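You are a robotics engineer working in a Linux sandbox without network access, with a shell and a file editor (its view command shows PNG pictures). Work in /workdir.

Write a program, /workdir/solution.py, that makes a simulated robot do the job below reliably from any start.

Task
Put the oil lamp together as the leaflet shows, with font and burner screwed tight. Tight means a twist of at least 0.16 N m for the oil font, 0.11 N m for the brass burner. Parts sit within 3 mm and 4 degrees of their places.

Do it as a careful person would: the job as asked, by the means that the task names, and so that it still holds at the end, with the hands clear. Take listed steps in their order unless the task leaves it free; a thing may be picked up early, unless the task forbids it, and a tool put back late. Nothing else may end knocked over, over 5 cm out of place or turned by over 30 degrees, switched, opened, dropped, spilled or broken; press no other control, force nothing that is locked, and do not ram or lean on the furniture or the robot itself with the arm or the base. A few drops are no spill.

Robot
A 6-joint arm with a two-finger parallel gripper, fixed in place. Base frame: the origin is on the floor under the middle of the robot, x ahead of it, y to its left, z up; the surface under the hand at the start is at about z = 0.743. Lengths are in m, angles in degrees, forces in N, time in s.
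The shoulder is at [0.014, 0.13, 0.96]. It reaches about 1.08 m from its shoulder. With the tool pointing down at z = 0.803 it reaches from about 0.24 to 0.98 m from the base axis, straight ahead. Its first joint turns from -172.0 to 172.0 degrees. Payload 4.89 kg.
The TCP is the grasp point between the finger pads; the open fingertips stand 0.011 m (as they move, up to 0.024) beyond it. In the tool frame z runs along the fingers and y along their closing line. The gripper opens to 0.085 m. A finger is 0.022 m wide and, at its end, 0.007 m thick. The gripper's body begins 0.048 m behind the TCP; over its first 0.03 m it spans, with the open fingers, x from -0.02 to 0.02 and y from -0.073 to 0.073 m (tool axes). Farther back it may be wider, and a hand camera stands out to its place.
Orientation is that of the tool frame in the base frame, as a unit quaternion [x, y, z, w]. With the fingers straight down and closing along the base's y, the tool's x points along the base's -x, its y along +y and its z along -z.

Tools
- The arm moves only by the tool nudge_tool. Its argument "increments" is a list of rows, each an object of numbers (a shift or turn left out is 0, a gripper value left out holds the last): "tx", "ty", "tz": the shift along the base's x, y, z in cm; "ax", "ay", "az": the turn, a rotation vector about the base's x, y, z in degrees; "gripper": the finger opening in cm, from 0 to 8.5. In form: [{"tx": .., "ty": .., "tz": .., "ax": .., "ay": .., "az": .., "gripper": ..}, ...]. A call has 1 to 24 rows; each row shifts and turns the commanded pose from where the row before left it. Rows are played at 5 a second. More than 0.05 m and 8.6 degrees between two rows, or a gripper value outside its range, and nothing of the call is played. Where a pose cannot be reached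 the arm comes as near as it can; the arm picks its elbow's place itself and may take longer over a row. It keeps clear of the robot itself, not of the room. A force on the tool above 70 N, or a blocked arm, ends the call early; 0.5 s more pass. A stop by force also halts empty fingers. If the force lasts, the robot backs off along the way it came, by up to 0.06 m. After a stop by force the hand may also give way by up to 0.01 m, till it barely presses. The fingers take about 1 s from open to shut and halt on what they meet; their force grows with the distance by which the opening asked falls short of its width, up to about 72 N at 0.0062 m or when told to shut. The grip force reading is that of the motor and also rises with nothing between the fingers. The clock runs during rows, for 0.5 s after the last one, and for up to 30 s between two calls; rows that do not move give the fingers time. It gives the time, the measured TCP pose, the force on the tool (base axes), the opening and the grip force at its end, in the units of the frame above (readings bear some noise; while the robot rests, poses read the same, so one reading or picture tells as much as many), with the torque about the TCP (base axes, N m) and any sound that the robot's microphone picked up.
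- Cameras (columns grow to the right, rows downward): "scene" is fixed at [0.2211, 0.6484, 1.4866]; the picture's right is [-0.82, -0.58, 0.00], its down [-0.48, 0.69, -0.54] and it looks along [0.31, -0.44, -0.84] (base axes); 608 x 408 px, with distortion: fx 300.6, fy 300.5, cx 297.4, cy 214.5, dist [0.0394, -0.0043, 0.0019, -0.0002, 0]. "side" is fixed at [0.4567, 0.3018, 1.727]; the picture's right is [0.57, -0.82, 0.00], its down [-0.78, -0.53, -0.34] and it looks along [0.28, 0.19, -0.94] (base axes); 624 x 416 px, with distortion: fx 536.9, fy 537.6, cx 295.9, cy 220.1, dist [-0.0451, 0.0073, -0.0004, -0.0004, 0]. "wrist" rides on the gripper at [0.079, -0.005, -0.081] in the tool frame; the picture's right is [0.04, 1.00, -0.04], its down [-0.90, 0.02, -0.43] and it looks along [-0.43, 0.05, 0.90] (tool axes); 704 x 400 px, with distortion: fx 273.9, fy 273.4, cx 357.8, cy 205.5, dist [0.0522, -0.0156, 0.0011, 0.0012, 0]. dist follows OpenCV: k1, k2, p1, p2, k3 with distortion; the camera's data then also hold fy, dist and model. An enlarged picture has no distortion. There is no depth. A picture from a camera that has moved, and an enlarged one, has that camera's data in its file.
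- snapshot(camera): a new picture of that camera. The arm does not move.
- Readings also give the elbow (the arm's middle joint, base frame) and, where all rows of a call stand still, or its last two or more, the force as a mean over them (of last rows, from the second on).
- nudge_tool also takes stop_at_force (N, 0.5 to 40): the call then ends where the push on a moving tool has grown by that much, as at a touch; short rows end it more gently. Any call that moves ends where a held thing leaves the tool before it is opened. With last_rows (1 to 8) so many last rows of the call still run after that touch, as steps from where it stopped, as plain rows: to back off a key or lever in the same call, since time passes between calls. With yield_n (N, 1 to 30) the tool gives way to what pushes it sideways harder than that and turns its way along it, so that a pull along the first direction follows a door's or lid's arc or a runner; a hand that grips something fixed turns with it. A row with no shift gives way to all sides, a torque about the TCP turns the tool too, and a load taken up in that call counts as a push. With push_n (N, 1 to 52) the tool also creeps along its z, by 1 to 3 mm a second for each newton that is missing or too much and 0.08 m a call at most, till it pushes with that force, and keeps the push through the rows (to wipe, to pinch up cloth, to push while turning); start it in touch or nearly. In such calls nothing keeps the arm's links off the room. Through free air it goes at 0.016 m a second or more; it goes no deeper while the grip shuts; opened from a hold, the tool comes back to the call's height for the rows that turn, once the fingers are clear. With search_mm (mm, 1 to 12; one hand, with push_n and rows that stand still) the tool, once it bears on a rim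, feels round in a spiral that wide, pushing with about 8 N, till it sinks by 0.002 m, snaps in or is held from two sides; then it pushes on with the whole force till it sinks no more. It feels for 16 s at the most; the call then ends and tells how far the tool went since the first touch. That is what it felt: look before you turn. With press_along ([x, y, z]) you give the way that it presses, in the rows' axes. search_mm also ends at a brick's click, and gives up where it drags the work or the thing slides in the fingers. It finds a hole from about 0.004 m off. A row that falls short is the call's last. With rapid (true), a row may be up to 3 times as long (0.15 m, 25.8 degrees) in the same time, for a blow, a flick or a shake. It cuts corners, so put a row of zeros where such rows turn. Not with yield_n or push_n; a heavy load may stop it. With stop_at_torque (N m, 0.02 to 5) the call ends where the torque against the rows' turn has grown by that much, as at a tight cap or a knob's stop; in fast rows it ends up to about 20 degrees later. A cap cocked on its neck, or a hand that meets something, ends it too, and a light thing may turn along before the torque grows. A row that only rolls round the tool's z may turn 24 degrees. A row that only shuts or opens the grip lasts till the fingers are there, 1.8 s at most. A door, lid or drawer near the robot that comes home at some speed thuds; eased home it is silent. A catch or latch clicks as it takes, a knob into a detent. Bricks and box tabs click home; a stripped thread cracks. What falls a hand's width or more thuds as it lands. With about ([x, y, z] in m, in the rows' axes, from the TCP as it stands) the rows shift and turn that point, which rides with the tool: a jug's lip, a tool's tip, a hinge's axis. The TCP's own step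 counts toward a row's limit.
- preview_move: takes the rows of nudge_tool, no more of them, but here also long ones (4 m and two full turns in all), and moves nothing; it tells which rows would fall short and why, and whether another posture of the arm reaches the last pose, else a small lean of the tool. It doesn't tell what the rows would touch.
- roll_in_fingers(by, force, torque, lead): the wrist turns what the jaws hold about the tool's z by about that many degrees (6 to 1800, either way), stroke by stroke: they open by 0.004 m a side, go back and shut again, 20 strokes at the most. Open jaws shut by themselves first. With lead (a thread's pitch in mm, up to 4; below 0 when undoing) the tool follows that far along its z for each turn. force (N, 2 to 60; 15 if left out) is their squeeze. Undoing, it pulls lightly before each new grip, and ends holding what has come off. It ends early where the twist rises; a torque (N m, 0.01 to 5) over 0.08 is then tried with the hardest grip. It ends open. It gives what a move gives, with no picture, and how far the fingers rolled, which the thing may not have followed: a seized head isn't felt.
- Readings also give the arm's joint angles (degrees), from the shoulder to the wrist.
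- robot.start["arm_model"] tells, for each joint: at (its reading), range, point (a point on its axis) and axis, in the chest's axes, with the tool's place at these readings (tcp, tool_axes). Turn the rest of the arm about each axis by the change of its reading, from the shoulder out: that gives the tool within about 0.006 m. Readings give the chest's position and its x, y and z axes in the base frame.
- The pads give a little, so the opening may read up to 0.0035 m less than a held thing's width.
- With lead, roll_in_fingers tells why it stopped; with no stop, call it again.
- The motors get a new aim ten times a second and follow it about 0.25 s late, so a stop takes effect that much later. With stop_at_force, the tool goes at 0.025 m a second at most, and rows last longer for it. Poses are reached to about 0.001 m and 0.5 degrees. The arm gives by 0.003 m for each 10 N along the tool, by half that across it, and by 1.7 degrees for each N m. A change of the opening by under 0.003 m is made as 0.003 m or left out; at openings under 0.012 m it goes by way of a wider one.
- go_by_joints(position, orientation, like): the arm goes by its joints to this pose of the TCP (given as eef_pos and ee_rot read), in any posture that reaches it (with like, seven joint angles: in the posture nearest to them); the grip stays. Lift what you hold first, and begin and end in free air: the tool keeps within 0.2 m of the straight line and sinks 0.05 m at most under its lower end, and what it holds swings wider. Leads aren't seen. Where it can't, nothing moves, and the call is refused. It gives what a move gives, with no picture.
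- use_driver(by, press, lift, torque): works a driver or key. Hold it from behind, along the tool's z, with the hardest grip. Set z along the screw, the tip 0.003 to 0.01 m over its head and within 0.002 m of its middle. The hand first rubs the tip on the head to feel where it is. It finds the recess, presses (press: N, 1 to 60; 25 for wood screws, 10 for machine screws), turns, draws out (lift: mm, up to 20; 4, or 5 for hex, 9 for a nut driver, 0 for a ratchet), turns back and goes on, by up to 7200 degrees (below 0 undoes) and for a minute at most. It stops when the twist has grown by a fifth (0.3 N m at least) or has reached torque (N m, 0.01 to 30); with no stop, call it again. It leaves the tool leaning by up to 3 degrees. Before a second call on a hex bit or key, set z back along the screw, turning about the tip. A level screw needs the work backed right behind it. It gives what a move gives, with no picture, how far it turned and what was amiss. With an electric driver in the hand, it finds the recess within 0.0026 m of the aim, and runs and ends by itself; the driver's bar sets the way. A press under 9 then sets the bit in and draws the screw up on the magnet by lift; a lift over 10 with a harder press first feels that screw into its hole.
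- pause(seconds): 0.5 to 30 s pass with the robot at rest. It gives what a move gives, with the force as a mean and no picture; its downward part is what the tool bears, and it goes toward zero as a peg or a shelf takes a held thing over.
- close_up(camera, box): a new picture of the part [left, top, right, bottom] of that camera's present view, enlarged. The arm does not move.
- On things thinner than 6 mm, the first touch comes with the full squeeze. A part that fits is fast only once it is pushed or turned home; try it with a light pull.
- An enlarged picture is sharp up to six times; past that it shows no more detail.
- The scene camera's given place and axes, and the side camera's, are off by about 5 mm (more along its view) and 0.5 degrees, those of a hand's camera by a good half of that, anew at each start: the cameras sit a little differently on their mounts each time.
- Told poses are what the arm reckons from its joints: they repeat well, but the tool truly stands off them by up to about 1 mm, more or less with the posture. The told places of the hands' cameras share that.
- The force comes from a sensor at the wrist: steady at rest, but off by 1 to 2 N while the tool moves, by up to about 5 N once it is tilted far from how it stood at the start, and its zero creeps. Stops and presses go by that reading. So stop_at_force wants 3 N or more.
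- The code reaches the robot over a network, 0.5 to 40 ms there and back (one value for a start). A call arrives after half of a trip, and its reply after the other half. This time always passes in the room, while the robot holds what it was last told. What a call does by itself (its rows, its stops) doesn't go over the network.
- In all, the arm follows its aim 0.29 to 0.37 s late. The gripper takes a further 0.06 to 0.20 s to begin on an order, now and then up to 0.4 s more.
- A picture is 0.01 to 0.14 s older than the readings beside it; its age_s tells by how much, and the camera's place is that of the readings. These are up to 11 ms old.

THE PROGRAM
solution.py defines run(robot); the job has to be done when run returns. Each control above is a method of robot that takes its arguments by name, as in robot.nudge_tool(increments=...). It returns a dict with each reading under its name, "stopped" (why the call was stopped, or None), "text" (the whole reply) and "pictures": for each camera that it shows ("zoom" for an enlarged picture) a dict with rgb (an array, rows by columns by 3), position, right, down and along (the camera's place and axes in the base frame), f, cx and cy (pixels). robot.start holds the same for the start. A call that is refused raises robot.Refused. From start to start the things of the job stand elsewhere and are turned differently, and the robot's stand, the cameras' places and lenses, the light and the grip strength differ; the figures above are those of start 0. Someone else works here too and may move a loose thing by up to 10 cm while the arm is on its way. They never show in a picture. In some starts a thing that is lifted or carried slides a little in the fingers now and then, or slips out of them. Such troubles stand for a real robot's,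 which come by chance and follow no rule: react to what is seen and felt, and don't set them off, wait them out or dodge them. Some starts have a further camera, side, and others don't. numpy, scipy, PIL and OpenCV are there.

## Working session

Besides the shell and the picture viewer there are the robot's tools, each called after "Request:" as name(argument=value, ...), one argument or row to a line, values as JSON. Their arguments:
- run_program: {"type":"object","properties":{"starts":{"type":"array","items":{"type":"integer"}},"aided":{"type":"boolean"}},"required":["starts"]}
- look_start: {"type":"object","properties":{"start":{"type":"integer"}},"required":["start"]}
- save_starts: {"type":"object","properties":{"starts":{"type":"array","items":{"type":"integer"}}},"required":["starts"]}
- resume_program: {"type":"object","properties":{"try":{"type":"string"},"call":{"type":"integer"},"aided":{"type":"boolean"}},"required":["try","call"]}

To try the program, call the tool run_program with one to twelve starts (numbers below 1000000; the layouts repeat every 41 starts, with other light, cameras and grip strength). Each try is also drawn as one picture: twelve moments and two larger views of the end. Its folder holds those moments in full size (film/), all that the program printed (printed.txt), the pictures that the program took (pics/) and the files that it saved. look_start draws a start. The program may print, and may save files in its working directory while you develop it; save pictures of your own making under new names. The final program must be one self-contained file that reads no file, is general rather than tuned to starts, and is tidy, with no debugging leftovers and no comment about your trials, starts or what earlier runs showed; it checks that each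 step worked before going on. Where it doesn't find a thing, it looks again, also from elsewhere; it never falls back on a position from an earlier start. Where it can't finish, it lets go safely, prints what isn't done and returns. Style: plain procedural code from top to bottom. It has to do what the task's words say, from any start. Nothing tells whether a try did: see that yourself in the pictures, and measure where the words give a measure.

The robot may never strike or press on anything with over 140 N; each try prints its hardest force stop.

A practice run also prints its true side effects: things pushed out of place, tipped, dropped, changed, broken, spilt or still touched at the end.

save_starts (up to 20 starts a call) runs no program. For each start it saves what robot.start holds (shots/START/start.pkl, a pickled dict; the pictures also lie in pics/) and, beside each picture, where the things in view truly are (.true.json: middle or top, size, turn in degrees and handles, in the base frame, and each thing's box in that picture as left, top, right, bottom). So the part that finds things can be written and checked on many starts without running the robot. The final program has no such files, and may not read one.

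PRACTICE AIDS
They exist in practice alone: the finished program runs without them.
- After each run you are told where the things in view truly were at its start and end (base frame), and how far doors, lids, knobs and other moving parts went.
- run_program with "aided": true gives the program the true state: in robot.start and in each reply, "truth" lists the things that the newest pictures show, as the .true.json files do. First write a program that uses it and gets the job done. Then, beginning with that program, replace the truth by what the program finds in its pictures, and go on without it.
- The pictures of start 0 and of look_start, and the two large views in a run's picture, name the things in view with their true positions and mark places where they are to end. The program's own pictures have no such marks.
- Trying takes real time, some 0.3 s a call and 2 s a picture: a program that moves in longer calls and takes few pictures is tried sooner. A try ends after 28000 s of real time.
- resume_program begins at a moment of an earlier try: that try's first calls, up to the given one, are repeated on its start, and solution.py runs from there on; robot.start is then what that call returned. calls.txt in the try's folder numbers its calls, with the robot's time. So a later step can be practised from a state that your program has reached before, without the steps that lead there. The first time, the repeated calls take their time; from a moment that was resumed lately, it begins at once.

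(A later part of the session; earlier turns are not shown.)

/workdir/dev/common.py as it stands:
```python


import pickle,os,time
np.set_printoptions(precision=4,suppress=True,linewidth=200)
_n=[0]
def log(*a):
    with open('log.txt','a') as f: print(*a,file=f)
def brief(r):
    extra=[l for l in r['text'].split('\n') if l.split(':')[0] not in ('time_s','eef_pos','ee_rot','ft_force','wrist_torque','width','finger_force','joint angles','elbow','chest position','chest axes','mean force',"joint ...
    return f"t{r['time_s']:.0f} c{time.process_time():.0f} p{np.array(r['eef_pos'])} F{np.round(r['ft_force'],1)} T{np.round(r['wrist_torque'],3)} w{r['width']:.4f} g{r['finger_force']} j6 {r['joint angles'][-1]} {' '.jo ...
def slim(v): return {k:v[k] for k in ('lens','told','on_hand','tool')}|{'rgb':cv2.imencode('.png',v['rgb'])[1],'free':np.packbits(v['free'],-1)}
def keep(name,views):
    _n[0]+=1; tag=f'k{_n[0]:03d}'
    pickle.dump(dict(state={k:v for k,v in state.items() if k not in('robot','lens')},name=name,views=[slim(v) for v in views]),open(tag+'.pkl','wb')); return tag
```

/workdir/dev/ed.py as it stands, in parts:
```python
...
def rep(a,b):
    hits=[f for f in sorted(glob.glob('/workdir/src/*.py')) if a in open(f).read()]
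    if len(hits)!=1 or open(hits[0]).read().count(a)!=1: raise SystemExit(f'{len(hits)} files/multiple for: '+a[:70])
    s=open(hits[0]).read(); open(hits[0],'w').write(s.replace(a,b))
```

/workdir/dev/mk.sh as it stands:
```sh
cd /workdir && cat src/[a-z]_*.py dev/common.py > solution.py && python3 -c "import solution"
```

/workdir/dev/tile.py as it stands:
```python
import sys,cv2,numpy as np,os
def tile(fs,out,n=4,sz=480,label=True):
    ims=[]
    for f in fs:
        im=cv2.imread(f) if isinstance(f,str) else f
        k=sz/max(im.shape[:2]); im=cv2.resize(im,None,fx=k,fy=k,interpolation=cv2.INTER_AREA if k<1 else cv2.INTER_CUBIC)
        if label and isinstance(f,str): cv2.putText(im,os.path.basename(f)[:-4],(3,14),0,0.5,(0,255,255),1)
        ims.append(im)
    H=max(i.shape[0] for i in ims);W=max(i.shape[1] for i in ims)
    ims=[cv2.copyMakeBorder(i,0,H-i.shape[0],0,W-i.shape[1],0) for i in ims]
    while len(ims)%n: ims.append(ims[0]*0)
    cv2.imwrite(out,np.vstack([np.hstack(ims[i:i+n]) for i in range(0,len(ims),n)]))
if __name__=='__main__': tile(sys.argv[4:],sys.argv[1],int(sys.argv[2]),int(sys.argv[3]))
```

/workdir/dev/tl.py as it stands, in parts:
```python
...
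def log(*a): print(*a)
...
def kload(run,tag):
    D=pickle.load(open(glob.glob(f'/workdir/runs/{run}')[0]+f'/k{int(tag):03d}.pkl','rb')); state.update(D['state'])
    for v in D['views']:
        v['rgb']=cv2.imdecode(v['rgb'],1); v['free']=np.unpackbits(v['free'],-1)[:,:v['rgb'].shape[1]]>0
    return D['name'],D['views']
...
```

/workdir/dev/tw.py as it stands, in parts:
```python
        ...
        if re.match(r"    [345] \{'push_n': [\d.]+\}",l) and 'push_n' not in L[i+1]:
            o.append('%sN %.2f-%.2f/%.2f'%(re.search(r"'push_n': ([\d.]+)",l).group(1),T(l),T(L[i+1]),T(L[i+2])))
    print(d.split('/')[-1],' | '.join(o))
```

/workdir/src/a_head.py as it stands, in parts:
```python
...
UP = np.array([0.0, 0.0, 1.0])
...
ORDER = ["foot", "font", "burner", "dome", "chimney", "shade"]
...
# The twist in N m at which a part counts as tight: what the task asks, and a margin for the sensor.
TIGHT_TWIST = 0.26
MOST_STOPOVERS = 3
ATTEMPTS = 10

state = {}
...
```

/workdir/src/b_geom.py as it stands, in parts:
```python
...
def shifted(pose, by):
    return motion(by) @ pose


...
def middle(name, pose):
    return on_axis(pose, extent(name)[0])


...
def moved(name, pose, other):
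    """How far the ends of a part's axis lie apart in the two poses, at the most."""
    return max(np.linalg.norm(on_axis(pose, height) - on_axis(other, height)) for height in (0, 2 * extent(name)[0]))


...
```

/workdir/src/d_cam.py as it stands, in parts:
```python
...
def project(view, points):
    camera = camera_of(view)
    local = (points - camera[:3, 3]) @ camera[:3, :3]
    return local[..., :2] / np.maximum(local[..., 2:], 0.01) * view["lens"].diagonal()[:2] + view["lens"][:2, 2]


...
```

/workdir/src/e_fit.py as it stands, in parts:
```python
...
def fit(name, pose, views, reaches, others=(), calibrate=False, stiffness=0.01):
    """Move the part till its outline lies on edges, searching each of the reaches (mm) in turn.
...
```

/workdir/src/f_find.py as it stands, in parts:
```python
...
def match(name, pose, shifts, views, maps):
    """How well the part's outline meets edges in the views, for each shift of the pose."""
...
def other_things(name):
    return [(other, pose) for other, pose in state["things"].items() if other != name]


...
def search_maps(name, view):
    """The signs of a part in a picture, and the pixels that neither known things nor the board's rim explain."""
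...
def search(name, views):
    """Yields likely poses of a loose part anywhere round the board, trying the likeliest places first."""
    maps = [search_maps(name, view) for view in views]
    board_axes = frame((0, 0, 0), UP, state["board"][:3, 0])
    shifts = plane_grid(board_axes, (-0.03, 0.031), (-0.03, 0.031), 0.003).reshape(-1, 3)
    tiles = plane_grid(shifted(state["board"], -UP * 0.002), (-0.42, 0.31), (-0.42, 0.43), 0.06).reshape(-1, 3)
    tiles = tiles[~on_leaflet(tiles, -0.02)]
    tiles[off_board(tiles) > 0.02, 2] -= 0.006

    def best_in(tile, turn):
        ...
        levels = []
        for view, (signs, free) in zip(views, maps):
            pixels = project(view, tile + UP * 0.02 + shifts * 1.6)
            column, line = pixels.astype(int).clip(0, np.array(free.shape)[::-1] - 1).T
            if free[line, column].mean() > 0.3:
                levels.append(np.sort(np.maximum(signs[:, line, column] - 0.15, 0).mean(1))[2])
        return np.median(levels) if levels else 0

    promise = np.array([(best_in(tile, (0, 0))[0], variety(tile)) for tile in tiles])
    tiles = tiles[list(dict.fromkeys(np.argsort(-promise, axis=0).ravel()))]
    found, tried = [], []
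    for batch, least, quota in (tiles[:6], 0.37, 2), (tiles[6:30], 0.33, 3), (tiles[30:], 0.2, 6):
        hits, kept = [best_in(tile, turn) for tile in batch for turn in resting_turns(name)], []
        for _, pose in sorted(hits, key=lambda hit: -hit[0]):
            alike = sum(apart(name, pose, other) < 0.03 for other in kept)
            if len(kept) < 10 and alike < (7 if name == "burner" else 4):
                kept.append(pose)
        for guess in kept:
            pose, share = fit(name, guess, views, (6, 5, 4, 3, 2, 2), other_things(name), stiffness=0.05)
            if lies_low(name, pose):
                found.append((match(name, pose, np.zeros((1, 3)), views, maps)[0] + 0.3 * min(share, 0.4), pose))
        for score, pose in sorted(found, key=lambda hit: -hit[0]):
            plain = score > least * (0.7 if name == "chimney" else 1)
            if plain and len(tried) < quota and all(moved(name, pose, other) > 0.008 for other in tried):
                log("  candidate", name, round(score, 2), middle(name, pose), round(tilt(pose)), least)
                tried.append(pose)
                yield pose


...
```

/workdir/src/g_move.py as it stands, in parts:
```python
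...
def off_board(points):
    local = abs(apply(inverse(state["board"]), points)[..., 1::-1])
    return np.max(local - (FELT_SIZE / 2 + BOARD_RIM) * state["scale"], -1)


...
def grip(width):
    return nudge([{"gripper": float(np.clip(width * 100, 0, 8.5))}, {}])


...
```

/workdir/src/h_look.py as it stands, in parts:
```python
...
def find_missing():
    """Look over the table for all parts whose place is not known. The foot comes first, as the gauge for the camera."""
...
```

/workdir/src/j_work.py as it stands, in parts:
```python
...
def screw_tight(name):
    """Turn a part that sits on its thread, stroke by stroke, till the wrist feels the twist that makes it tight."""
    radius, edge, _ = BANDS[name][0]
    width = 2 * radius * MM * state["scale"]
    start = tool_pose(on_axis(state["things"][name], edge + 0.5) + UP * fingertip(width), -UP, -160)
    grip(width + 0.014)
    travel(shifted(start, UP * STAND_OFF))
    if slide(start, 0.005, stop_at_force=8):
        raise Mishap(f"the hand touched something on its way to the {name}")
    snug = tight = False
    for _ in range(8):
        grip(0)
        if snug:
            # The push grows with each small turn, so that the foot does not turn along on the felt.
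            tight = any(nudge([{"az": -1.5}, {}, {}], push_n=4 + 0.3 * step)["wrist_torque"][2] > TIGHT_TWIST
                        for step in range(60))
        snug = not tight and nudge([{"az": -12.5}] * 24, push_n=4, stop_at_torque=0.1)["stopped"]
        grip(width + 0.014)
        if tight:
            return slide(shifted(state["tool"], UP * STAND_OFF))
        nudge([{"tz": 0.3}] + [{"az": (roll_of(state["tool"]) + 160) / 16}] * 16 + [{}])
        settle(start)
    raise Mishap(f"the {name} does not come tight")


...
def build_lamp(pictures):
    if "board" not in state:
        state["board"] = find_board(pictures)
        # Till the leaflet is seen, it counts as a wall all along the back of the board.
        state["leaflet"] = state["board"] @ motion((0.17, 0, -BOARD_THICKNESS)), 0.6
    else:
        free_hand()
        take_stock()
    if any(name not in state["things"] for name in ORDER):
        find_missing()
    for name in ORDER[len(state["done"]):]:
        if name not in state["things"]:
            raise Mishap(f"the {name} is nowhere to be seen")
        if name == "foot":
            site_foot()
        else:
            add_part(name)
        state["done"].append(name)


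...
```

```bash
cd /workdir; cat dev/tl.py dev/ed.py; cat src/d_cam.py src/e_fit.py
```

```text
import glob,pickle,sys,time,os
sys.path.insert(0,'/workdir/dev')
exec(''.join(open(f).read() for f in sorted(glob.glob('/workdir/src/[a-z]_*.py'))))
from tile import tile
np.set_printoptions(precision=4,suppress=True,linewidth=200)
def draw(view,items,spacing=1.5):
    im=view['rgb'][:,:,::-1].copy(); im[~view['free']]=im[~view['free']]//2+np.array([60,0,0],'u1')
    for n,p in items:
        for u in seen_outline(n,p,view,spacing,[o for o in items if o[0]!=n])[1]: cv2.circle(im,(int(u[0]*16),int(u[1]*16)),14,(255,0,255),-1,cv2.LINE_AA,4)
    return im
def load(d):
    D=pickle.load(open(d+'/data.pkl','rb')); state.update(D['state']); return D
def log(*a): print(*a)
def keep(*a): return ''
def kload(run,tag):
    D=pickle.load(open(glob.glob(f'/workdir/runs/{run}')[0]+f'/k{int(tag):03d}.pkl','rb')); state.update(D['state'])
    for v in D['views']:
        v['rgb']=cv2.imdecode(v['rgb'],1); v['free']=np.unpackbits(v['free'],-1)[:,:v['rgb'].shape[1]]>0
    return D['name'],D['views']
def surveys(pat='01[56]_start*'):
    """(run, views, state after the search) for each survey"""
    for d in sorted(glob.glob('/workdir/runs/'+pat)):
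        L=open(d+'/log.txt').read().split('\n'); r=os.path.basename(d); n=0
        for i,l in enumerate(L):
            if l.startswith('survey') and n<3:
                n+=1
                nxt=[m for m in L[i:] if m.startswith(('plan','MISHAP'))]
                if not nxt: continue
                views=kload(r,l.split()[-1][1:])[1]; kload(r,nxt[0].split()[-1][1:])
                yield r+':'+l.split()[-1],views
import json
def pview(run,n):
    f=glob.glob(f'/workdir/runs/{run}/pics/{n:03d}_*.png')[0]; J=json.load(open(f[:-3]+'json')); J['rgb']=cv2.imread(f)[:,:,::-1]
    state['tool']=camera_pose(J)@inverse(state['mount']); return make_view(J)
def restate(run):
    """state after the first search, rebuilt from the pictures of a run"""
    f=f'/tmp/state_{run}.pkl'
    if os.path.exists(f): state.update(pickle.load(open(f,'rb'))); return
    state.update(scale=1.0, mount_error=np.zeros(6), calibrated=False, things={}, held={}, done=[], surveys=0)
    read_arm(pickle.load(open(f'/workdir/shots/{run.split("start")[1]}/start.pkl','rb')))
    P=sorted((int(os.path.basename(p).split('_')[0]),p.split('_')[-1][:-4]) for p in glob.glob(f'/workdir/runs/{run}/pics/*.png')); P=[p for p in P if p[0]]
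    k=[p[1] for p in P].index('zoom'); N=[p[0] for p in P]
    state['board']=felt_patch(pview(run,N[k-7]))[1]; state["leaflet"] = state["board"] @ motion((0.17, 0, -BOARD_THICKNESS)), 0.6
    V=[pview(run,n) for n in N[k-6:k]]; measure_room(V,np.arange(0.88, 1.08, 0.004))
    C=[pview(run,n) for n in N[k:k+6]]; foot,s=fit('foot',next(search('foot',V)),C,(8,6,*FINE_REACHES),calibrate=True); state['calibrated']=True; state['width']=.05
    C+=[pview(run,n) for n in N[k+6:k+9]]; state['things']['foot'],s=fit('foot',foot,C,FINE_REACHES[2:],calibrate=True); print('foot',s,state['scale'])
    measure_room(V,[state['scale']]); k+=9
    for name in list(RESTING_TILTS)[1:]:
        for g in search(name,V):
            p,s=best_fit(name,g,[pview(run,n) for n in N[k:k+3]]); k+=3; print(name,s,middle(name,p))
            if s>LEAST_SHARE[name]: state['things'][name]=p; break
    pickle.dump(dict(state),open(f,'wb'))
state['failed_grasps']=[]
import re,glob
def setf(name,new):
    for f in sorted(glob.glob('/workdir/src/*.py')):
        s=open(f).read(); m=re.search(r'^def '+name+r'\(.*?(?=^\n\n(?:def |@|# --)|\Z)',s,re.S|re.M)
        if m:
            if new.strip(): s=s[:m.start()]+new.strip('\n')+'\n'+s[m.end():]
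            else: s=s[:m.start()].rstrip('\n')+'\n'+s[m.end():]
            open(f,'w').write(s); return
    raise SystemExit('no def '+name)
def rep(a,b):
    hits=[f for f in sorted(glob.glob('/workdir/src/*.py')) if a in open(f).read()]
    if len(hits)!=1 or open(hits[0]).read().count(a)!=1: raise SystemExit(f'{len(hits)} files/multiple for: '+a[:70])
    s=open(hits[0]).read(); open(hits[0],'w').write(s.replace(a,b))


# ---------------------------------------------------------------- pictures

def camera_pose(picture):
    return frame(picture["position"], picture["along"], picture["right"])


def make_view(picture, on_hand=True):
    """A picture without distortion, with what is needed to project into it."""
    rgb = np.ascontiguousarray(picture["rgb"], np.uint8)
    lens = np.array([[picture["f"], 0, picture["cx"]], [0, picture.get("fy", picture["f"]), picture["cy"]], [0, 0, 1]])
    free = np.full(rgb.shape[:2], 255, np.uint8)
    if "dist" in picture:
        rgb, free = (cv2.undistort(image, lens, np.array(picture["dist"], float)) for image in (rgb, free))
    free = cv2.erode(free, np.ones((7, 7)), borderValue=0)
    view = {"rgb": rgb, "lens": lens, "told": camera_pose(picture), "on_hand": on_hand, "tool": state["tool"]}
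    if on_hand:
        margin = int(lens[0, 0] * (0.02 if state["calibrated"] else 0.08))
        for block in hand_blocks(state["width"])[:9]:
            hull = cv2.convexHull(project(view, apply(state["tool"], block.reshape(8, 3))).astype(np.int32))
            cv2.fillConvexPoly(free, hull, 0)
            cv2.polylines(free, [hull], True, 0, margin)
    view["free"] = free == 255
    return view


def camera_of(view):
    return view["told"] @ motion(*state["mount_error"].reshape(2, 3)) if view["on_hand"] else view["told"]


def project(view, points):
    camera = camera_of(view)
    local = (points - camera[:3, 3]) @ camera[:3, :3]
    return local[..., :2] / np.maximum(local[..., 2:], 0.01) * view["lens"].diagonal()[:2] + view["lens"][:2, 2]


def pixel_size(view, point):
    camera = camera_of(view)
    return (point - camera[:3, 3]) @ camera[:3, 2] / view["lens"][0, 0]


def shrunk(view, point):
    """A close-up brought down to one pixel for each millimetre at this point."""
    factor = pixel_size(view, point) / MM
    rgb, free = (cv2.resize(np.uint8(view[key]), None, None, factor, factor, cv2.INTER_AREA) for key in ("rgb", "free"))
    return {"rgb": rgb, "free": free > 0, "lens": view["lens"] * factor, "told": view["told"], "on_hand": True}


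def in_sight(view, pixels):
    rows, columns = view["free"].shape
    at = np.clip(pixels, 0, [columns - 1, rows - 1]).astype(int)
    return view["free"][at[..., 1], at[..., 0]]


def sample(image, pixels):
    return cv2.remap(image, pixels.astype(np.float32), None, cv2.INTER_LINEAR, borderMode=cv2.BORDER_REPLICATE)


def snapshot(camera="wrist"):
    return make_view(state["robot"].snapshot(camera=camera)["pictures"][camera], camera == "wrist")


def close_up(points, margin):
    """An enlarged wrist picture that holds these points, with a margin round them."""
    lens = state["lens"]
    local = apply(inverse(state["tool"] @ state["mount"] @ motion(*state["mount_error"].reshape(2, 3))), points)
    depth = np.maximum(local[:, 2:], 0.03)
    pixels = local[:, :2] / depth * lens["f"] + [lens["cx"], lens["cy"]]
    size = np.array(lens["rgb"].shape[1::-1])
    pad = margin * lens["f"] / depth.mean()
    low = np.clip(pixels.min(0) - pad, 0, size - 40)
    high = np.clip(pixels.max(0) + pad, low + 40, size)
    reply = state["robot"].close_up(camera="wrist", box=[int(v) for v in (*low, *high)])
    return make_view(reply["pictures"]["zoom"])


def viewpoint(point, distance, azimuth, elevation, spin=0):
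    """The tool pose from which the wrist camera sees the point in this direction, clear of the fingers."""
    sight = heading(azimuth) * np.cos(np.radians(elevation)) - UP * np.sin(np.radians(elevation))
    camera = frame(point - sight * distance, sight, heading(azimuth + 90))
    return camera @ motion(turn=(0, 0, spin)) @ motion(turn=(-9, 0, 0)) @ inverse(state["mount"])


# ---------------------------------------------------------------- laying outlines over edges

def tones(view):
    """The picture as lightness and two weighted colour differences, whatever its exposure."""
    if "tones" not in view:
        rgb = view["rgb"].astype(np.float32)
        level = np.log(rgb + 0.35 * rgb.mean())
        view["tones"] = level @ np.array([[0.3, 1.2, 0.5], [0.5, -1.2, 0.5], [0.2, 0, -1.0]], np.float32)
    return view["tones"]


def seen_outline(name, pose, view, spacing, others=()):
    """Outline points that neither the hand nor other parts hide, with their pixels and normals in the view.

    The glass chimney hides nothing, and its faint edges are lost in front of the burner."""
    eye = camera_of(view)[:3, 3]
    points, tangents = outline(name, pose, eye, spacing)
    world = from_part(pose, points)
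    pixels = project(view, world)
    normals = unit(project(view, from_part(pose, points + tangents * 0.1)) - pixels)[:, ::-1] * [1, -1]
    seen = in_sight(view, pixels)
    for other, place in others:
        if other != "chimney":
            seen &= ~hidden_by(other, to_part(place, world), to_part(place, eye))
        if (name, other) == ("chimney", "burner"):
            past_gallery = np.linalg.norm(np.cross(unit(world - eye), on_axis(place, 49) - eye), axis=1)
            seen &= past_gallery > 0.033 * state["scale"]
    return points[seen], pixels[seen], normals[seen]


def nearest_edges(view, pixels, normals, reach):
    """For each pixel, the offset along its normal to the likeliest edge within reach, and that edge's weight."""
    blur = max(1, int(reach / 5))
    if ("blurred", blur) not in view:
        view["blurred", blur] = cv2.GaussianBlur(tones(view), (0, 0), 0.8 * blur)
    offsets = np.arange(-int(reach / blur * 2) - 2, int(reach / blur * 2) + 3) * blur / 2
    line = pixels[:, None] + normals[:, None] * offsets[:, None]
    tangents = normals[:, None, ::-1] * [1, -1] * blur
    profiles = np.array([sample(view["blurred", blur], line + tangents * k) for k in (-2, -1, 0, 1, 2)])
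    across = np.linalg.norm(np.gradient(profiles.mean(0), axis=1), axis=-1) * 2
    lengthwise = np.linalg.norm(profiles[3] - profiles[1], axis=-1) / 2
    strength = np.maximum(across - 1.5 * lengthwise, 0)[:, 1:-1]
    before, here, after = across[:, :-2], across[:, 1:-1], across[:, 2:]
    weight = strength ** 2 / (strength ** 2 + 0.012 ** 2) * (here >= before) * (here > after)
    best = np.arange(len(pixels)), (weight * strength ** 0.3 * np.exp(-(offsets[1:-1] / reach) ** 2 * 1.5)).argmax(1)
    peak = (before - after)[best] / (2 * (before - 2 * here + after)[best] - 1e-9)
    return offsets[1:-1][best[1]] + np.clip(peak, -0.5, 0.5) * blur / 2, weight[best]


def fit(name, pose, views, reaches, others=(), calibrate=False, stiffness=0.01):
    """Move the part till its outline lies on edges, searching each of the reaches (mm) in turn.

    With calibrate, the size of the parts and the error of the camera's mount are found as well.
    Gives the pose and the share of the outline that found an edge."""
    centre = motion(UP * extent(name)[0] * MM)
    steps = np.array([MM, MM, MM, 1, 1] + ([0.01, MM, MM, MM, 0.1, 0.1, 0.1] if calibrate else []))
    prior = np.array([stiffness] * 5 + [0.1] * 7)[:len(steps)]
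    scale, mount_error, change = state["scale"], state["mount_error"], np.zeros(len(steps))

    def changed(by):
        by = by * steps
        if calibrate:
            state["scale"], state["mount_error"] = scale + by[5], mount_error + by[6:]
        return pose @ centre @ motion(by[:3], (*by[3:5], 0)) @ inverse(centre)

    share = 0.0
    for reach in reaches:
        found, now = [], changed(change)
        for view in views:
            size = pixel_size(view, middle(name, now)) / MM
            points, pixels, normals = seen_outline(name, now, view, 1.5 if size < 0.6 else 3.0, others)
            if len(points) > 8 and size > 0:
                offsets, weights = nearest_edges(view, pixels, normals, max(reach / size, 1.5))
                found.append((view, points, pixels + normals * offsets[:, None], normals * size, weights,
                              np.full(len(points), max(reach / 3, 0.6 * size))))
        if not found:
            return now, 0.0

        def misses(by):
            at = changed(by)
            return np.concatenate([np.sum((project(view, from_part(at, points)) - edges) * normals, 1)
                                   for view, points, edges, normals, _, _ in found])

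        weights, tolerance = (np.concatenate([entry[k] for entry in found]) for k in (4, 5))
        miss = misses(change)
        slope = np.column_stack([(misses(change + step) - miss) / 0.01 for step in np.eye(len(steps)) * 0.01])
        step = np.zeros(len(steps))
        for _ in range(4):
            trust = weights / (1 + ((miss + slope @ step) / tolerance) ** 2)
            step = -np.linalg.solve(slope.T * trust @ slope + np.diag(prior), slope.T * trust @ miss + prior * change)
        change = change + step
        share = np.mean(weights * np.exp(-((miss + slope @ step) / tolerance / 1.5) ** 2))
    return changed(change), share


def best_fit(name, guess, views, stiffness=0.01, margin=0.03):
    """The fit close to the guess, unless a shifted, leaning or sunken guess leads to one better by the margin."""
    def fit_from(pose, reaches):
        return fit(name, pose, views, reaches, other_things(name), stiffness=stiffness)

    def fits_round(pose, shift, lean, reaches):
        centre = motion(UP * extent(name)[0] * MM)
        changes = [motion(way * shift) for way in np.vstack([np.zeros(3), np.eye(3), -np.eye(3)])]
        changes += [motion(turn=heading(azimuth) * lean) for azimuth in range(0, 360, 90)]
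        return [fit_from(pose @ centre @ change @ inverse(centre), reaches) for change in changes]

    fits = fits_round(guess, 0.003, 3, FINE_REACHES[3:]) + fits_round(guess, 0.008, 18, FINE_REACHES)
    fits += [fit_from(shifted(guess, -UP * drop), FINE_REACHES[3:]) for drop in np.arange(0.005, 0.018, 0.002)]
    for shift, lean in (0.005, 4), (0.0025, 2):
        fits += fits_round(max(fits, key=lambda entry: entry[1])[0], shift, lean, FINE_REACHES[3:])
    best = max(fits, key=lambda entry: entry[1])
    return best if best[1] > fits[0][1] + margin else fits[0]
```

```bash
cd /workdir; cat > /tmp/a.py <<'E'
exec(open('/workdir/dev/tl.py').read())
r='033_start428733'
V=kload(r,1)[1]; kload(r,41); ch=state['things']['chimney']; kload(r,15)
maps=[search_maps('chimney',v) for v in V]
print(match('chimney',ch,np.zeros((1,3)),V,maps))
p,s=fit('chimney',ch,V,(6,5,4,3,2,2),other_things('chimney'),stiffness=0.05); print(s,match('chimney',p,np.zeros((1,3)),V,maps),moved('chimney',p,ch))
for v,m in zip(V,maps): print(match('chimney',ch,np.zeros((1,3)),[v],[m]))
ims=[v['rgb'][:,:,::-1].copy() for v in V]
for im,v in zip(ims,V):
    for q in middle('chimney',ch),[0.7472,-0.1282,0.7975],[0.6146,0.0083,0.7542],[0.6511,0.9516,0.7526]:
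        cv2.circle(im,tuple(project(v,np.array(q)).astype(int).tolist()),40,(255,0,255),1)
cv2.imwrite('/tmp/a.png',np.vstack([np.hstack(ims[i:i+2]) for i in (0,2,4)]))
E
python3 /tmp/a.py; for d in runs/0{16,17,18,19,20,21,22,23,28,33}_start*; do [ -f $d/log.txt ] && echo $d $(awk '/^plan/{exit} /^survey/{s++} /candidate chimney/{c++; v=$3} /^locate chimney/{l=$3} END{print s,c,v,l}' $d/log.txt); done 2>/dev/null | awk '$3>1 || $4<0.25 || $5<0.3'
```

```text
[0.1119]
0.22518524498360076 [0.1084] 0.0008594853169728068
[0.0334]
[0.0381]
[0.0921]
[0.1118]
[0.0723]
[0.0477]
runs/016_start13 1 1 0.17 0.51
runs/016_start26 1 1 0.2 0.3
runs/016_start28 1 1 0.21 0.43
runs/016_start3 1 1 0.18 0.42
runs/016_start37 1 3 0.14 0.42
runs/016_start4 1 1 0.15 0.42
runs/016_start5 1 1 0.21 0.52
runs/016_start6 1 1 0.19 0.42
runs/016_start7 1 1 0.21 0.46
runs/016_start8 1 1 0.19 0.47
runs/017_start10 1 1 0.23 0.34
runs/017_start14 1
runs/017_start16 1
runs/017_start37 1
runs/018_start37 1 1 0.2 0.42
runs/019_start66 1 3 0.33 0.29
runs/019_start74 1 1 0.24 0.43
runs/020_start62 1 2 0.31 0.4
runs/022_start7200 1 2 0.31 0.34
runs/033_start428733 1 6 0.17 0.1
runs/033_start433702 1 1 0.24 0.4
runs/033_start436554 1 1 0.22 0.41
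```

View /tmp/a.png

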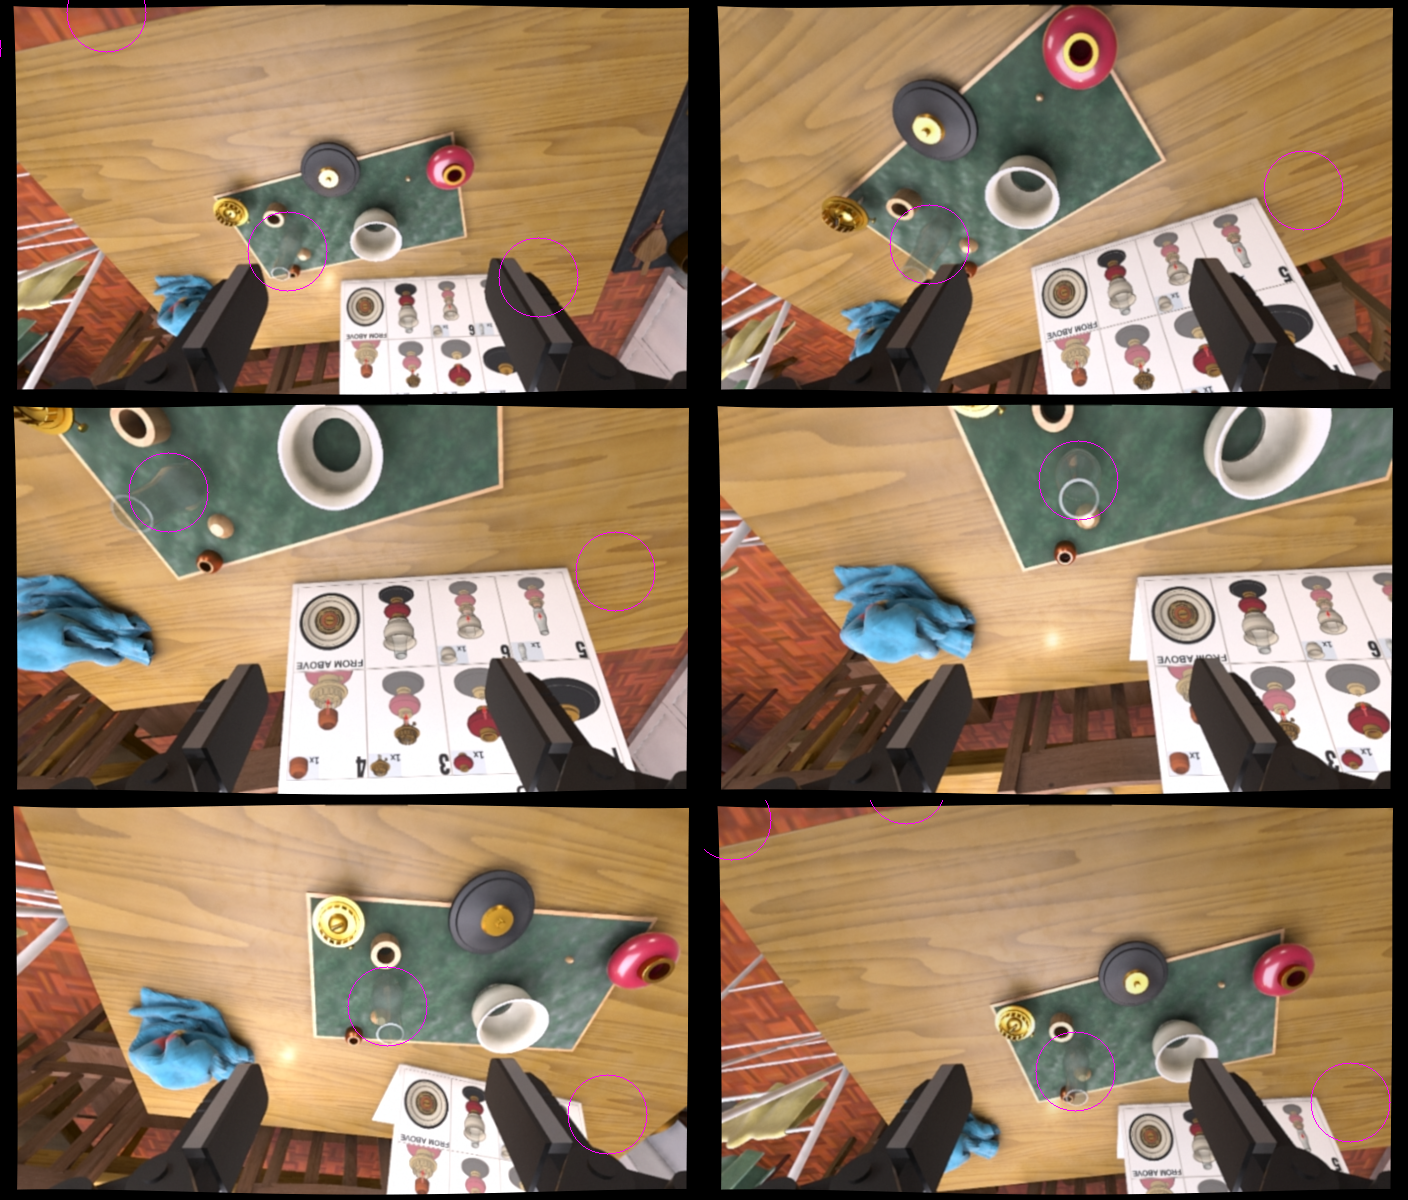

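```bash
cd /workdir; cp -r src src_bak033; nproc; cat > /tmp/e.py <<'E'
exec(open('/workdir/dev/ed.py').read())
rep('''    promise = np.array([(best_in''','''    def rank(hit):
        return 0.2 * max(0, off_board(middle(name, hit[1]))) - hit[0]

    promise = np.array([(best_in''')
rep('''        for _, pose in sorted(hits, key=lambda hit: -hit[0]):''','''        for _, pose in sorted(hits, key=rank):''')
rep('''        for score, pose in sorted(found, key=lambda hit: -hit[0]):''','''        for score, pose in sorted(found, key=rank):''')
rep('''"""Yields likely poses of a loose part anywhere round the board, trying the likeliest places first."""''','''"""Yields likely poses of a loose part anywhere round the board, the plainest and nearest to the board first."""''')
rep('''    if any(name not in state["things"] for name in ORDER):
        find_missing()
''','''    # A part that has not been seen may be in the hand's way, so it is sought again before the work goes on.
    for _ in range(3 if state["surveys"] < ATTEMPTS else 1):
        if any(name not in state["things"] for name in ORDER):
            find_missing()
''')
E
python3 /tmp/e.py
cat > /tmp/a.py <<'E'
exec(open('/workdir/dev/tl.py').read())
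r='033_start428733'
V=kload(r,1)[1]; kload(r,41); ch=state['things']['chimney']; kload(r,15)
print(middle('chimney',ch)); list(search('chimney',V))
E
python3 /tmp/a.py
cat > /tmp/b.py <<'E'
import glob,re
import numpy as np
for f in sorted(glob.glob('/workdir/runs/0[23]*/log.txt')):
    L=open(f).read().split('\n'); z=lambda l: float(re.search(r' p\[(.*?)\]',l).group(1).split()[2])
    out=[];S=[];h=None
    for i,l in enumerate(L):
        if l.startswith('over seat') and l.split()[2] in('font','burner'):
            if S: out.append('%s %s->%s sum %.1f %s'%(l.split()[2],h,l.split()[-2],sum(S),np.round(S,1)))
            S=[];h=l.split()[-2]
        if "'stop_at_torque'" in l: S.append((z(L[i-1])-z(l))*1000)
    print(f.split('/')[-2],' | '.join(out))
E
python3 /tmp/b.py
```

```text
2
[0.8474 0.393  0.8045]
  candidate chimney 0.17 [0.8478 0.393  0.8016] 0 0.2
  candidate chimney 0.16 [0.8837 0.5994 0.7543] 95 0.2
  candidate chimney 0.17 [ 0.6599 -0.0415  0.7531] 95 0.2
  candidate chimney 0.17 [ 0.7207 -0.1081  0.7554] 95 0.2
020_start126 font 3.7->-0.6 sum 3.6 [1.1 0.8 1.4 0.3] | burner 4.6->0.5 sum 3.8 [1.1 1.3 1.2 0.2]
020_start52 font 5.1->-0.1 sum 4.7 [1.3 1.2 0.9 1.3] | font -0.1->-0.6 sum 0.1 [0.1] | burner 5.9->0.6 sum 4.9 [1.1 1.3 1.  1.2 0.3]
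020_start62 font 4.1->-0.1 sum 4.1 [1.6 1.1 1.1 0.3] | burner 4.4->0.5 sum 3.5 [ 1.2  1.3  1.4 -0.4]
020_start67 font 5.0->0.1 sum 4.7 [1.1 1.2 1.2 1.2] | burner 4.9->-0.0 sum 4.3 [1.1 1.1 0.8 1.3]
020_start69 font 5.1->0.0 sum 5.1 [1.2 1.4 1.4 1.1] | burner 5.2->0.4 sum 5.1 [1.1 1.4 1.3 1.3]
020_start77 font 4.7->0.2 sum 5.0 [1.2 1.2 1.2 1.4] | burner 4.9->0.2 sum 3.3 [ 1.2  1.1  1.4 -0.4]
020_start79 font 5.3->0.0 sum 5.0 [1.3 1.2 1.3 0.9 0.3] | burner 5.6->-0.2 sum 5.4 [1.  1.5 1.2 1.3 0.4]
020_start80 font 3.7->0.2 sum 3.2 [1.1 1.1 1. ] | burner 3.9->-0.1 sum 3.6 [1.2 1.4 1. ]
020_start81 font 4.9->-0.4 sum 5.1 [1.1 1.1 1.3 1.3 0.3] | burner 5.7->0.6 sum 3.6 [ 1.1  1.2  1.1  0.9 -0.7]
022_start3083 font 4.7->-0.5 sum 4.8 [1.3 1.1 1.3 1.1] | burner 5.2->0.6 sum 4.1 [1.3 1.1 1.2 0.5]
022_start7200 font 4.3->-1.1 sum 4.3 [1.3 0.9 1.1 1. ] | burner 5.5->0.6 sum 4.7 [1.2 1.4 1.3 0.8]
027_start527175 burner 5.8->0.6 sum 2.9 [ 1.2  1.3  1.1  1.  -1.7]
033_start260548 font 4.0->0.0 sum 4.1 [1.1 1.3 1.5 0.2] | burner 4.1->0.2 sum 4.1 [1.3 1.4 1.3 0.1]
033_start36594 font 3.9->-0.0 sum 4.0 [1.4 1.2 1.2 0.2] | burner 4.8->0.5 sum 4.0 [1.1 1.3 1.3 0.3]
033_start428733 font 4.1->0.5 sum 4.3 [1.6 1.2 1.2 0.3] | burner 4.0->-0.1 sum 4.0 [1.3 1.1 1.3 0.3]
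033_start433702 font 3.6->-0.4 sum 4.0 [1.5 1.2 1.2 0.1] | burner 4.3->0.3 sum 3.6 [1.1 1.  1.3 0.2]
033_start436554 font 3.7->-0.0 sum 4.1 [1.2 1.1 1.2 0.6] | burner 4.0->0.2 sum 4.0 [1.4 1.1 1.  0.5]
033_start466321 font 4.7->-0.0 sum 5.1 [1.  1.4 1.2 1.5] | burner 5.2->-0.2 sum 4.7 [1.2 1.2 1.  1.3]
033_start88850 font 3.7->-0.6 sum 4.1 [1.4 1.2 1.1 0.4] | burner 4.9->0.5 sum 3.8 [1.1 1.2 1.2 0.3]
033_start99861 font 5.3->0.5 sum 4.9 [1.4 1.1 1.3 1.1] | font 0.5->0.2 sum 0.0 [0.] | burner 5.2->0.4 sum 4.3 [1.2 1.  1.  1.1]
```

```bash
cd /workdir; sed -n 165,180p runs/033_start99861/log.txt | cut -c1-150; grep -n "push_n\|MISHAP\|over seat" runs/020_start52/log.txt | cut -c1-190 | head -60
```

```text
    18 {} t532 c207 p[0.4891 0.4762 0.8543] F[-0.7  0.3  0.4] T[-0.04 -0.08 -0.01] w0.0493 g0.2 j6 -160.1 stops so far: 1, the hardest at 87 N
    3 {} t533 c207 p[0.4892 0.4763 0.8516] F[-0.8  0.6  0.6] T[-0.08 -0.13 -0.01] w0.0493 g0.0 j6 -160.1 stops so far: 1, the hardest at 87 N
    2 {} t535 c207 p[0.4892 0.4763 0.8517] F[-0.9 -0.1  0. ] T[ 0.   -0.14 -0.03] w0.0347 g87.5 j6 -159.9 stops so far: 1, the hardest at 87 N
    3 {'push_n': 4.0} t536 c207 p[0.4892 0.4763 0.8517] F[-1.5 -0.7  5. ] T[-0.03 -0.08  0.16] w0.0347 g87.5 j6 -158.7 stops so far: 1, the hardest at
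    3 {'push_n': 4.3} t537 c207 p[0.4892 0.4763 0.8517] F[-2.1 -0.3  5.2] T[-0.08 -0.17  0.17] w0.0347 g87.9 j6 -157.3 stops so far: 1, the hardest at
    3 {'push_n': 4.6} t538 c207 p[0.4892 0.4763 0.8517] F[-1.1 -0.2  3.5] T[-0.02 -0.11  0.18] w0.0347 g87.7 j6 -155.5 stops so far: 1, the hardest at
    3 {'push_n': 4.9} t540 c207 p[0.4892 0.4763 0.8517] F[-1.4 -0.1  5.2] T[-0.11 -0.07  0.18] w0.0347 g87.9 j6 -154.4 stops so far: 1, the hardest at
    3 {'push_n': 5.2} t541 c207 p[0.4892 0.4763 0.8517] F[-1.7 -0.4  5.3] T[-0.06 -0.11  0.17] w0.0347 g87.6 j6 -152.6 stops so far: 1, the hardest at
    3 {'push_n': 5.5} t542 c207 p[0.4892 0.4763 0.8517] F[-1.3 -0.3  5.6] T[-0.08 -0.08  0.18] w0.0347 g87.9 j6 -151.5 stops so far: 1, the hardest at
    3 {'push_n': 5.8} t543 c207 p[0.4892 0.4763 0.8516] F[-1.2 -1.   5.3] T[ 0.01 -0.04  0.18] w0.0347 g88.2 j6 -149.8 stops so far: 1, the hardest at
    3 {'push_n': 6.1} t544 c207 p[0.4892 0.4764 0.8516] F[-0.8 -1.5  7.9] T[0.04 0.06 0.47] w0.0347 g87.3 j6 -148.5 stops so far: 1, the hardest at 87
    2 {} t546 c207 p[0.4892 0.4764 0.8517] F[ 0.  -0.3  0.5] T[0.04 0.   0.  ] w0.0493 g0.1 j6 -148.5 stops so far: 1, the hardest at 87 N
    6 {} t548 c207 p[0.4891 0.4762 0.8941] F[-0.4  0.1  0.2] T[-0.02 -0.06 -0.02] w0.0493 g0.2 j6 -148.0 stops so far: 1, the hardest at 87 N
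    24 {} t554 c207 p[0.4808 0.4759 0.9271] F[-3.  -0.2 -0.2] T[ 0.02 -0.42 -0.03] w0.0493 g0.0 j6 20.2 stops so far: 1, the hardest at 87 N
    4 {} t555 c207 p[0.4798 0.4765 0.9271] F[-2.2  0.7 -0.3] T[-0.09 -0.31 -0.05] w0.0493 g0.1 j6 34.5 stops so far: 1, the hardest at 87 N
    10 {} t558 c207 p[0.5072 0.4965 0.9239] F[ 0.   0.3 -0.2] T[-0.05  0.   -0.01] w0.0493 g0.1 j6 -12.6 stops so far: 1, the hardest at 87 N
81:over seat font [-122.9  185.1] -36.6 0.4
107:over seat font [ 0. -0.] 5.1 0.3
112:    24 {'push_n': 4, 'stop_at_torque': 0.1} t313 c112 p[0.4739 0.4939 0.8577] F[0.  1.  2.9] T[-0.22 -0.19  0.  ] w0.0349 g59.7 j6 139.9 
119:    24 {'push_n': 4, 'stop_at_torque': 0.1} t329 c112 p[0.4741 0.4951 0.8586] F[ 0.2 -0.7  2.5] T[-0.03  0.02  0.  ] w0.0349 g60.3 j6 139.9 
126:    24 {'push_n': 4, 'stop_at_torque': 0.1} t345 c112 p[0.4739 0.495  0.8578] F[ 0.  -0.1  2.6] T[-0.07 -0.02  0.01] w0.0349 g59.5 j6 140.3 
133:    24 {'push_n': 4, 'stop_at_torque': 0.1} t362 c112 p[0.4751 0.496  0.8571] F[1.2 2.1 3.8] T[ 0.08 -0.08  0.02] w0.0349 g60.1 j6 140.0 
139:MISHAP the move was stopped in row 2: the held thing left the tool k019
168:over seat font [-0.1 -0.2] -0.1 0.3
173:    24 {'push_n': 4, 'stop_at_torque': 0.1} t482 c147 p[0.475  0.4951 0.8535] F[0.2 0.  0.5] T[-0.04 -0.01 -0.15] w0.0349 g59.5 j6 -139.8 stopped in row 4: the torque grew by the amount 
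178:    3 {'push_n': 4.0} t492 c147 p[0.4749 0.4952 0.8538] F[-0.8 -1.1  4.7] T[-0.03  0.    0.13] w0.0356 g59.8 j6 -159.0 
179:    3 {'push_n': 4.3} t493 c147 p[0.4749 0.4952 0.8538] F[-0.8 -0.8  4.2] T[-0.07  0.    0.15] w0.0356 g60.2 j6 -157.6 
180:    3 {'push_n': 4.6} t494 c147 p[0.4749 0.4952 0.8538] F[-0.5 -1.2  4.1] T[-0.02  0.03  0.16] w0.0356 g59.3 j6 -156.1 
181:    3 {'push_n': 4.9} t495 c147 p[0.4749 0.4952 0.8538] F[-0.5 -0.9  4.2] T[-0.06  0.03  0.17] w0.0356 g59.9 j6 -154.7 
182:    3 {'push_n': 5.2} t497 c147 p[0.4749 0.4952 0.8538] F[-1.2 -1.4  6.9] T[-0.05  0.03  0.2 ] w0.0356 g59.8 j6 -152.9 
183:    3 {'push_n': 5.5} t498 c147 p[0.4749 0.4952 0.8538] F[-1.3 -1.1  6.4] T[-0.09  0.01  0.2 ] w0.0356 g60.2 j6 -151.8 
184:    3 {'push_n': 5.8} t499 c147 p[0.4749 0.4952 0.8538] F[-1.1 -1.1  7. ] T[-0.1   0.06  0.21] w0.0356 g60.0 j6 -150.3 
185:    3 {'push_n': 6.1} t500 c147 p[0.4749 0.4952 0.8538] F[-0.8 -1.   4.7] T[-0.05 -0.01  0.22] w0.0356 g59.7 j6 -148.7 
186:    3 {'push_n': 6.4} t502 c147 p[0.4749 0.4952 0.8537] F[-1.1 -1.3  6.7] T[-0.09  0.03  0.21] w0.0356 g59.2 j6 -147.0 
187:    3 {'push_n': 6.699999999999999} t503 c147 p[0.4749 0.4952 0.8537] F[-1.1 -1.2  6.6] T[-0.09  0.06  0.21] w0.0356 g60.2 j6 -145.4 
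188:    3 {'push_n': 7.0} t504 c147 p[0.4749 0.4952 0.8537] F[-1.  -1.2  7.2] T[-0.08  0.07  0.21] w0.0356 g60.4 j6 -144.4 
189:    3 {'push_n': 7.3} t505 c147 p[0.4749 0.4953 0.8537] F[-1.4 -2.   8.9] T[-0.04  0.07  0.58] w0.0356 g60.2 j6 -143.5 
197:over seat font [-0.2 -0.2] -0.6 0.5
198:over seat burner [   8.5 -177.7] -72.4 0.3
222:over seat burner [ 0.  -0.3] 5.9 0.4
227:    24 {'push_n': 4, 'stop_at_torque': 0.1} t592 c166 p[0.4752 0.4957 0.8847] F[-0.9 -0.4  5.2] T[-0.04 -0.06  0.  ] w0.0484 g58.0 j6 140.0 
234:    24 {'push_n': 4, 'stop_at_torque': 0.1} t608 c166 p[0.475  0.4959 0.8846] F[-0.4 -0.4  2.2] T[-0.01 -0.06 -0.01] w0.0484 g57.3 j6 140.3 
241:    24 {'push_n': 4, 'stop_at_torque': 0.1} t625 c166 p[0.4758 0.496  0.8859] F[ 0.1 -0.7  4.5] T[0.03 0.05 0.  ] w0.0476 g58.1 j6 140.3 
246:    24 {'push_n': 4, 'stop_at_torque': 0.1} t639 c166 p[0.4757 0.4952 0.8853] F[ 2.5 -1.2  2.5] T[-0.04 -0.06  0.01] w0.0472 g58.3 j6 140.4 
251:    24 {'push_n': 4, 'stop_at_torque': 0.1} t650 c166 p[0.475  0.4953 0.8866] F[-1.9  1.  -0.1] T[ 0.   -0.02 -0.14] w0.0468 g55.0 j6 -132.4 stopped in row 4: the torque grew by the amou
256:    3 {'push_n': 4.0} t659 c166 p[0.4751 0.4956 0.8866] F[-0.8 -0.4  4.5] T[-0.06 -0.05  0.1 ] w0.0468 g54.8 j6 -158.7 
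257:    3 {'push_n': 4.3} t660 c166 p[0.4751 0.4956 0.8866] F[-0.9 -0.4  4.9] T[-0.05 -0.06  0.12] w0.0468 g54.8 j6 -157.3 
258:    3 {'push_n': 4.6} t662 c166 p[0.4752 0.4956 0.8866] F[-0.4 -0.3  4.6] T[-0.07  0.02  0.11] w0.0468 g55.5 j6 -155.6 
259:    3 {'push_n': 4.9} t663 c166 p[0.4752 0.4956 0.8866] F[-0.5 -0.5  4.4] T[-0.05  0.    0.1 ] w0.0468 g55.2 j6 -154.3 
260:    3 {'push_n': 5.2} t664 c166 p[0.4752 0.4956 0.8866] F[-0.8 -0.6  4.5] T[-0.03 -0.06  0.1 ] w0.0468 g55.0 j6 -152.7 
261:    3 {'push_n': 5.5} t665 c166 p[0.4752 0.4956 0.8866] F[-1.  -0.5  7.3] T[-0.09 -0.01  0.09] w0.0468 g55.2 j6 -151.2 
262:    3 {'push_n': 5.8} t666 c166 p[0.4752 0.4956 0.8867] F[-0.6 -0.8  5.2] T[ 0.01 -0.07  0.47] w0.0468 g54.5 j6 -150.4 
270:over seat burner [ 0.  -0.3] 0.6 0.4
271:over seat dome [  46.2 -235.7] -118.0 0.2
296:over seat dome [-0.3 -0.7] 0.5 0.4
297:over seat dome [-0.3 -0.7] 0.5 0.4
298:over seat chimney [263.8 -84.4] -125.6 0.1
317:    5 {'push_n': 6, 'search_mm': 3, 'press_along': [0, 0, -1]} t787 c191 p[0.4732 0.4948 0.9734] F[2.1 0.1 4. ] T[ 0.02 -0.18  0.01] w0.0340 g59.6 j6 2.7 the tool went since the first to
324:over seat chimney [-1.5 -0.7] 0.1 0.1
325:over seat chimney [-1.5 -0.7] 0.1 0.1
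326:over seat shade [ 32.2 234.8] -117.9 0.2
353:over seat shade [ 0.4 -0.5] 0.1 0.3
354:over seat shade [ 0.4 -0.5] 0.1 0.3
```

```bash
cd /workdir; cat > /tmp/e.py <<'E'
exec(open('/workdir/dev/ed.py').read())
rep('''        grip(0)
        if snug:
''','''        grip(0)
        height = state["tool"][2, 3]
        if snug:
''')
rep('''stop_at_torque=0.1)["stopped"]
        grip(width + 0.014)
''','''stop_at_torque=0.1)["stopped"]
        # The next grip follows the part down its thread, so that the pads keep their full hold on it.
        start = shifted(start, -UP * np.clip(height - state["tool"][2, 3], 0, STROKE_SINK))
        grip(width + 0.014)
''')
rep('''TIGHT_TWIST = 0.26
''','''TIGHT_TWIST = 0.26
STROKE_SINK = 0.0013  # how far one stroke of the wrist takes a part down its thread, at the most
''')
E
python3 /tmp/e.py; sh dev/mk.sh; sed -i 's/    o.append(/    if not any("MISHAP" in m for m in L[i:i+3]): o.append(/' dev/tw.py; cat dev/tw.py
```

```text
import sys,glob,re
for d in sorted(glob.glob(f'/workdir/runs/{sys.argv[1]}_start*')):
    L=[l for l in open(d+'/log.txt').read().split('\n')]; o=[]
    def T(l): return float(re.search(r'T\[(.*?)\]',l).group(1).split()[2])
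    for i,l in enumerate(L[:-2]):
        if re.match(r"    [345] \{'push_n': [\d.]+\}",l) and 'push_n' not in L[i+1]:
            if not any("MISHAP" in m for m in L[i:i+3]): o.append('%sN %.2f-%.2f/%.2f'%(re.search(r"'push_n': ([\d.]+)",l).group(1),T(l),T(L[i+1]),T(L[i+2])))
    print(d.split('/')[-1],' | '.join(o))
```

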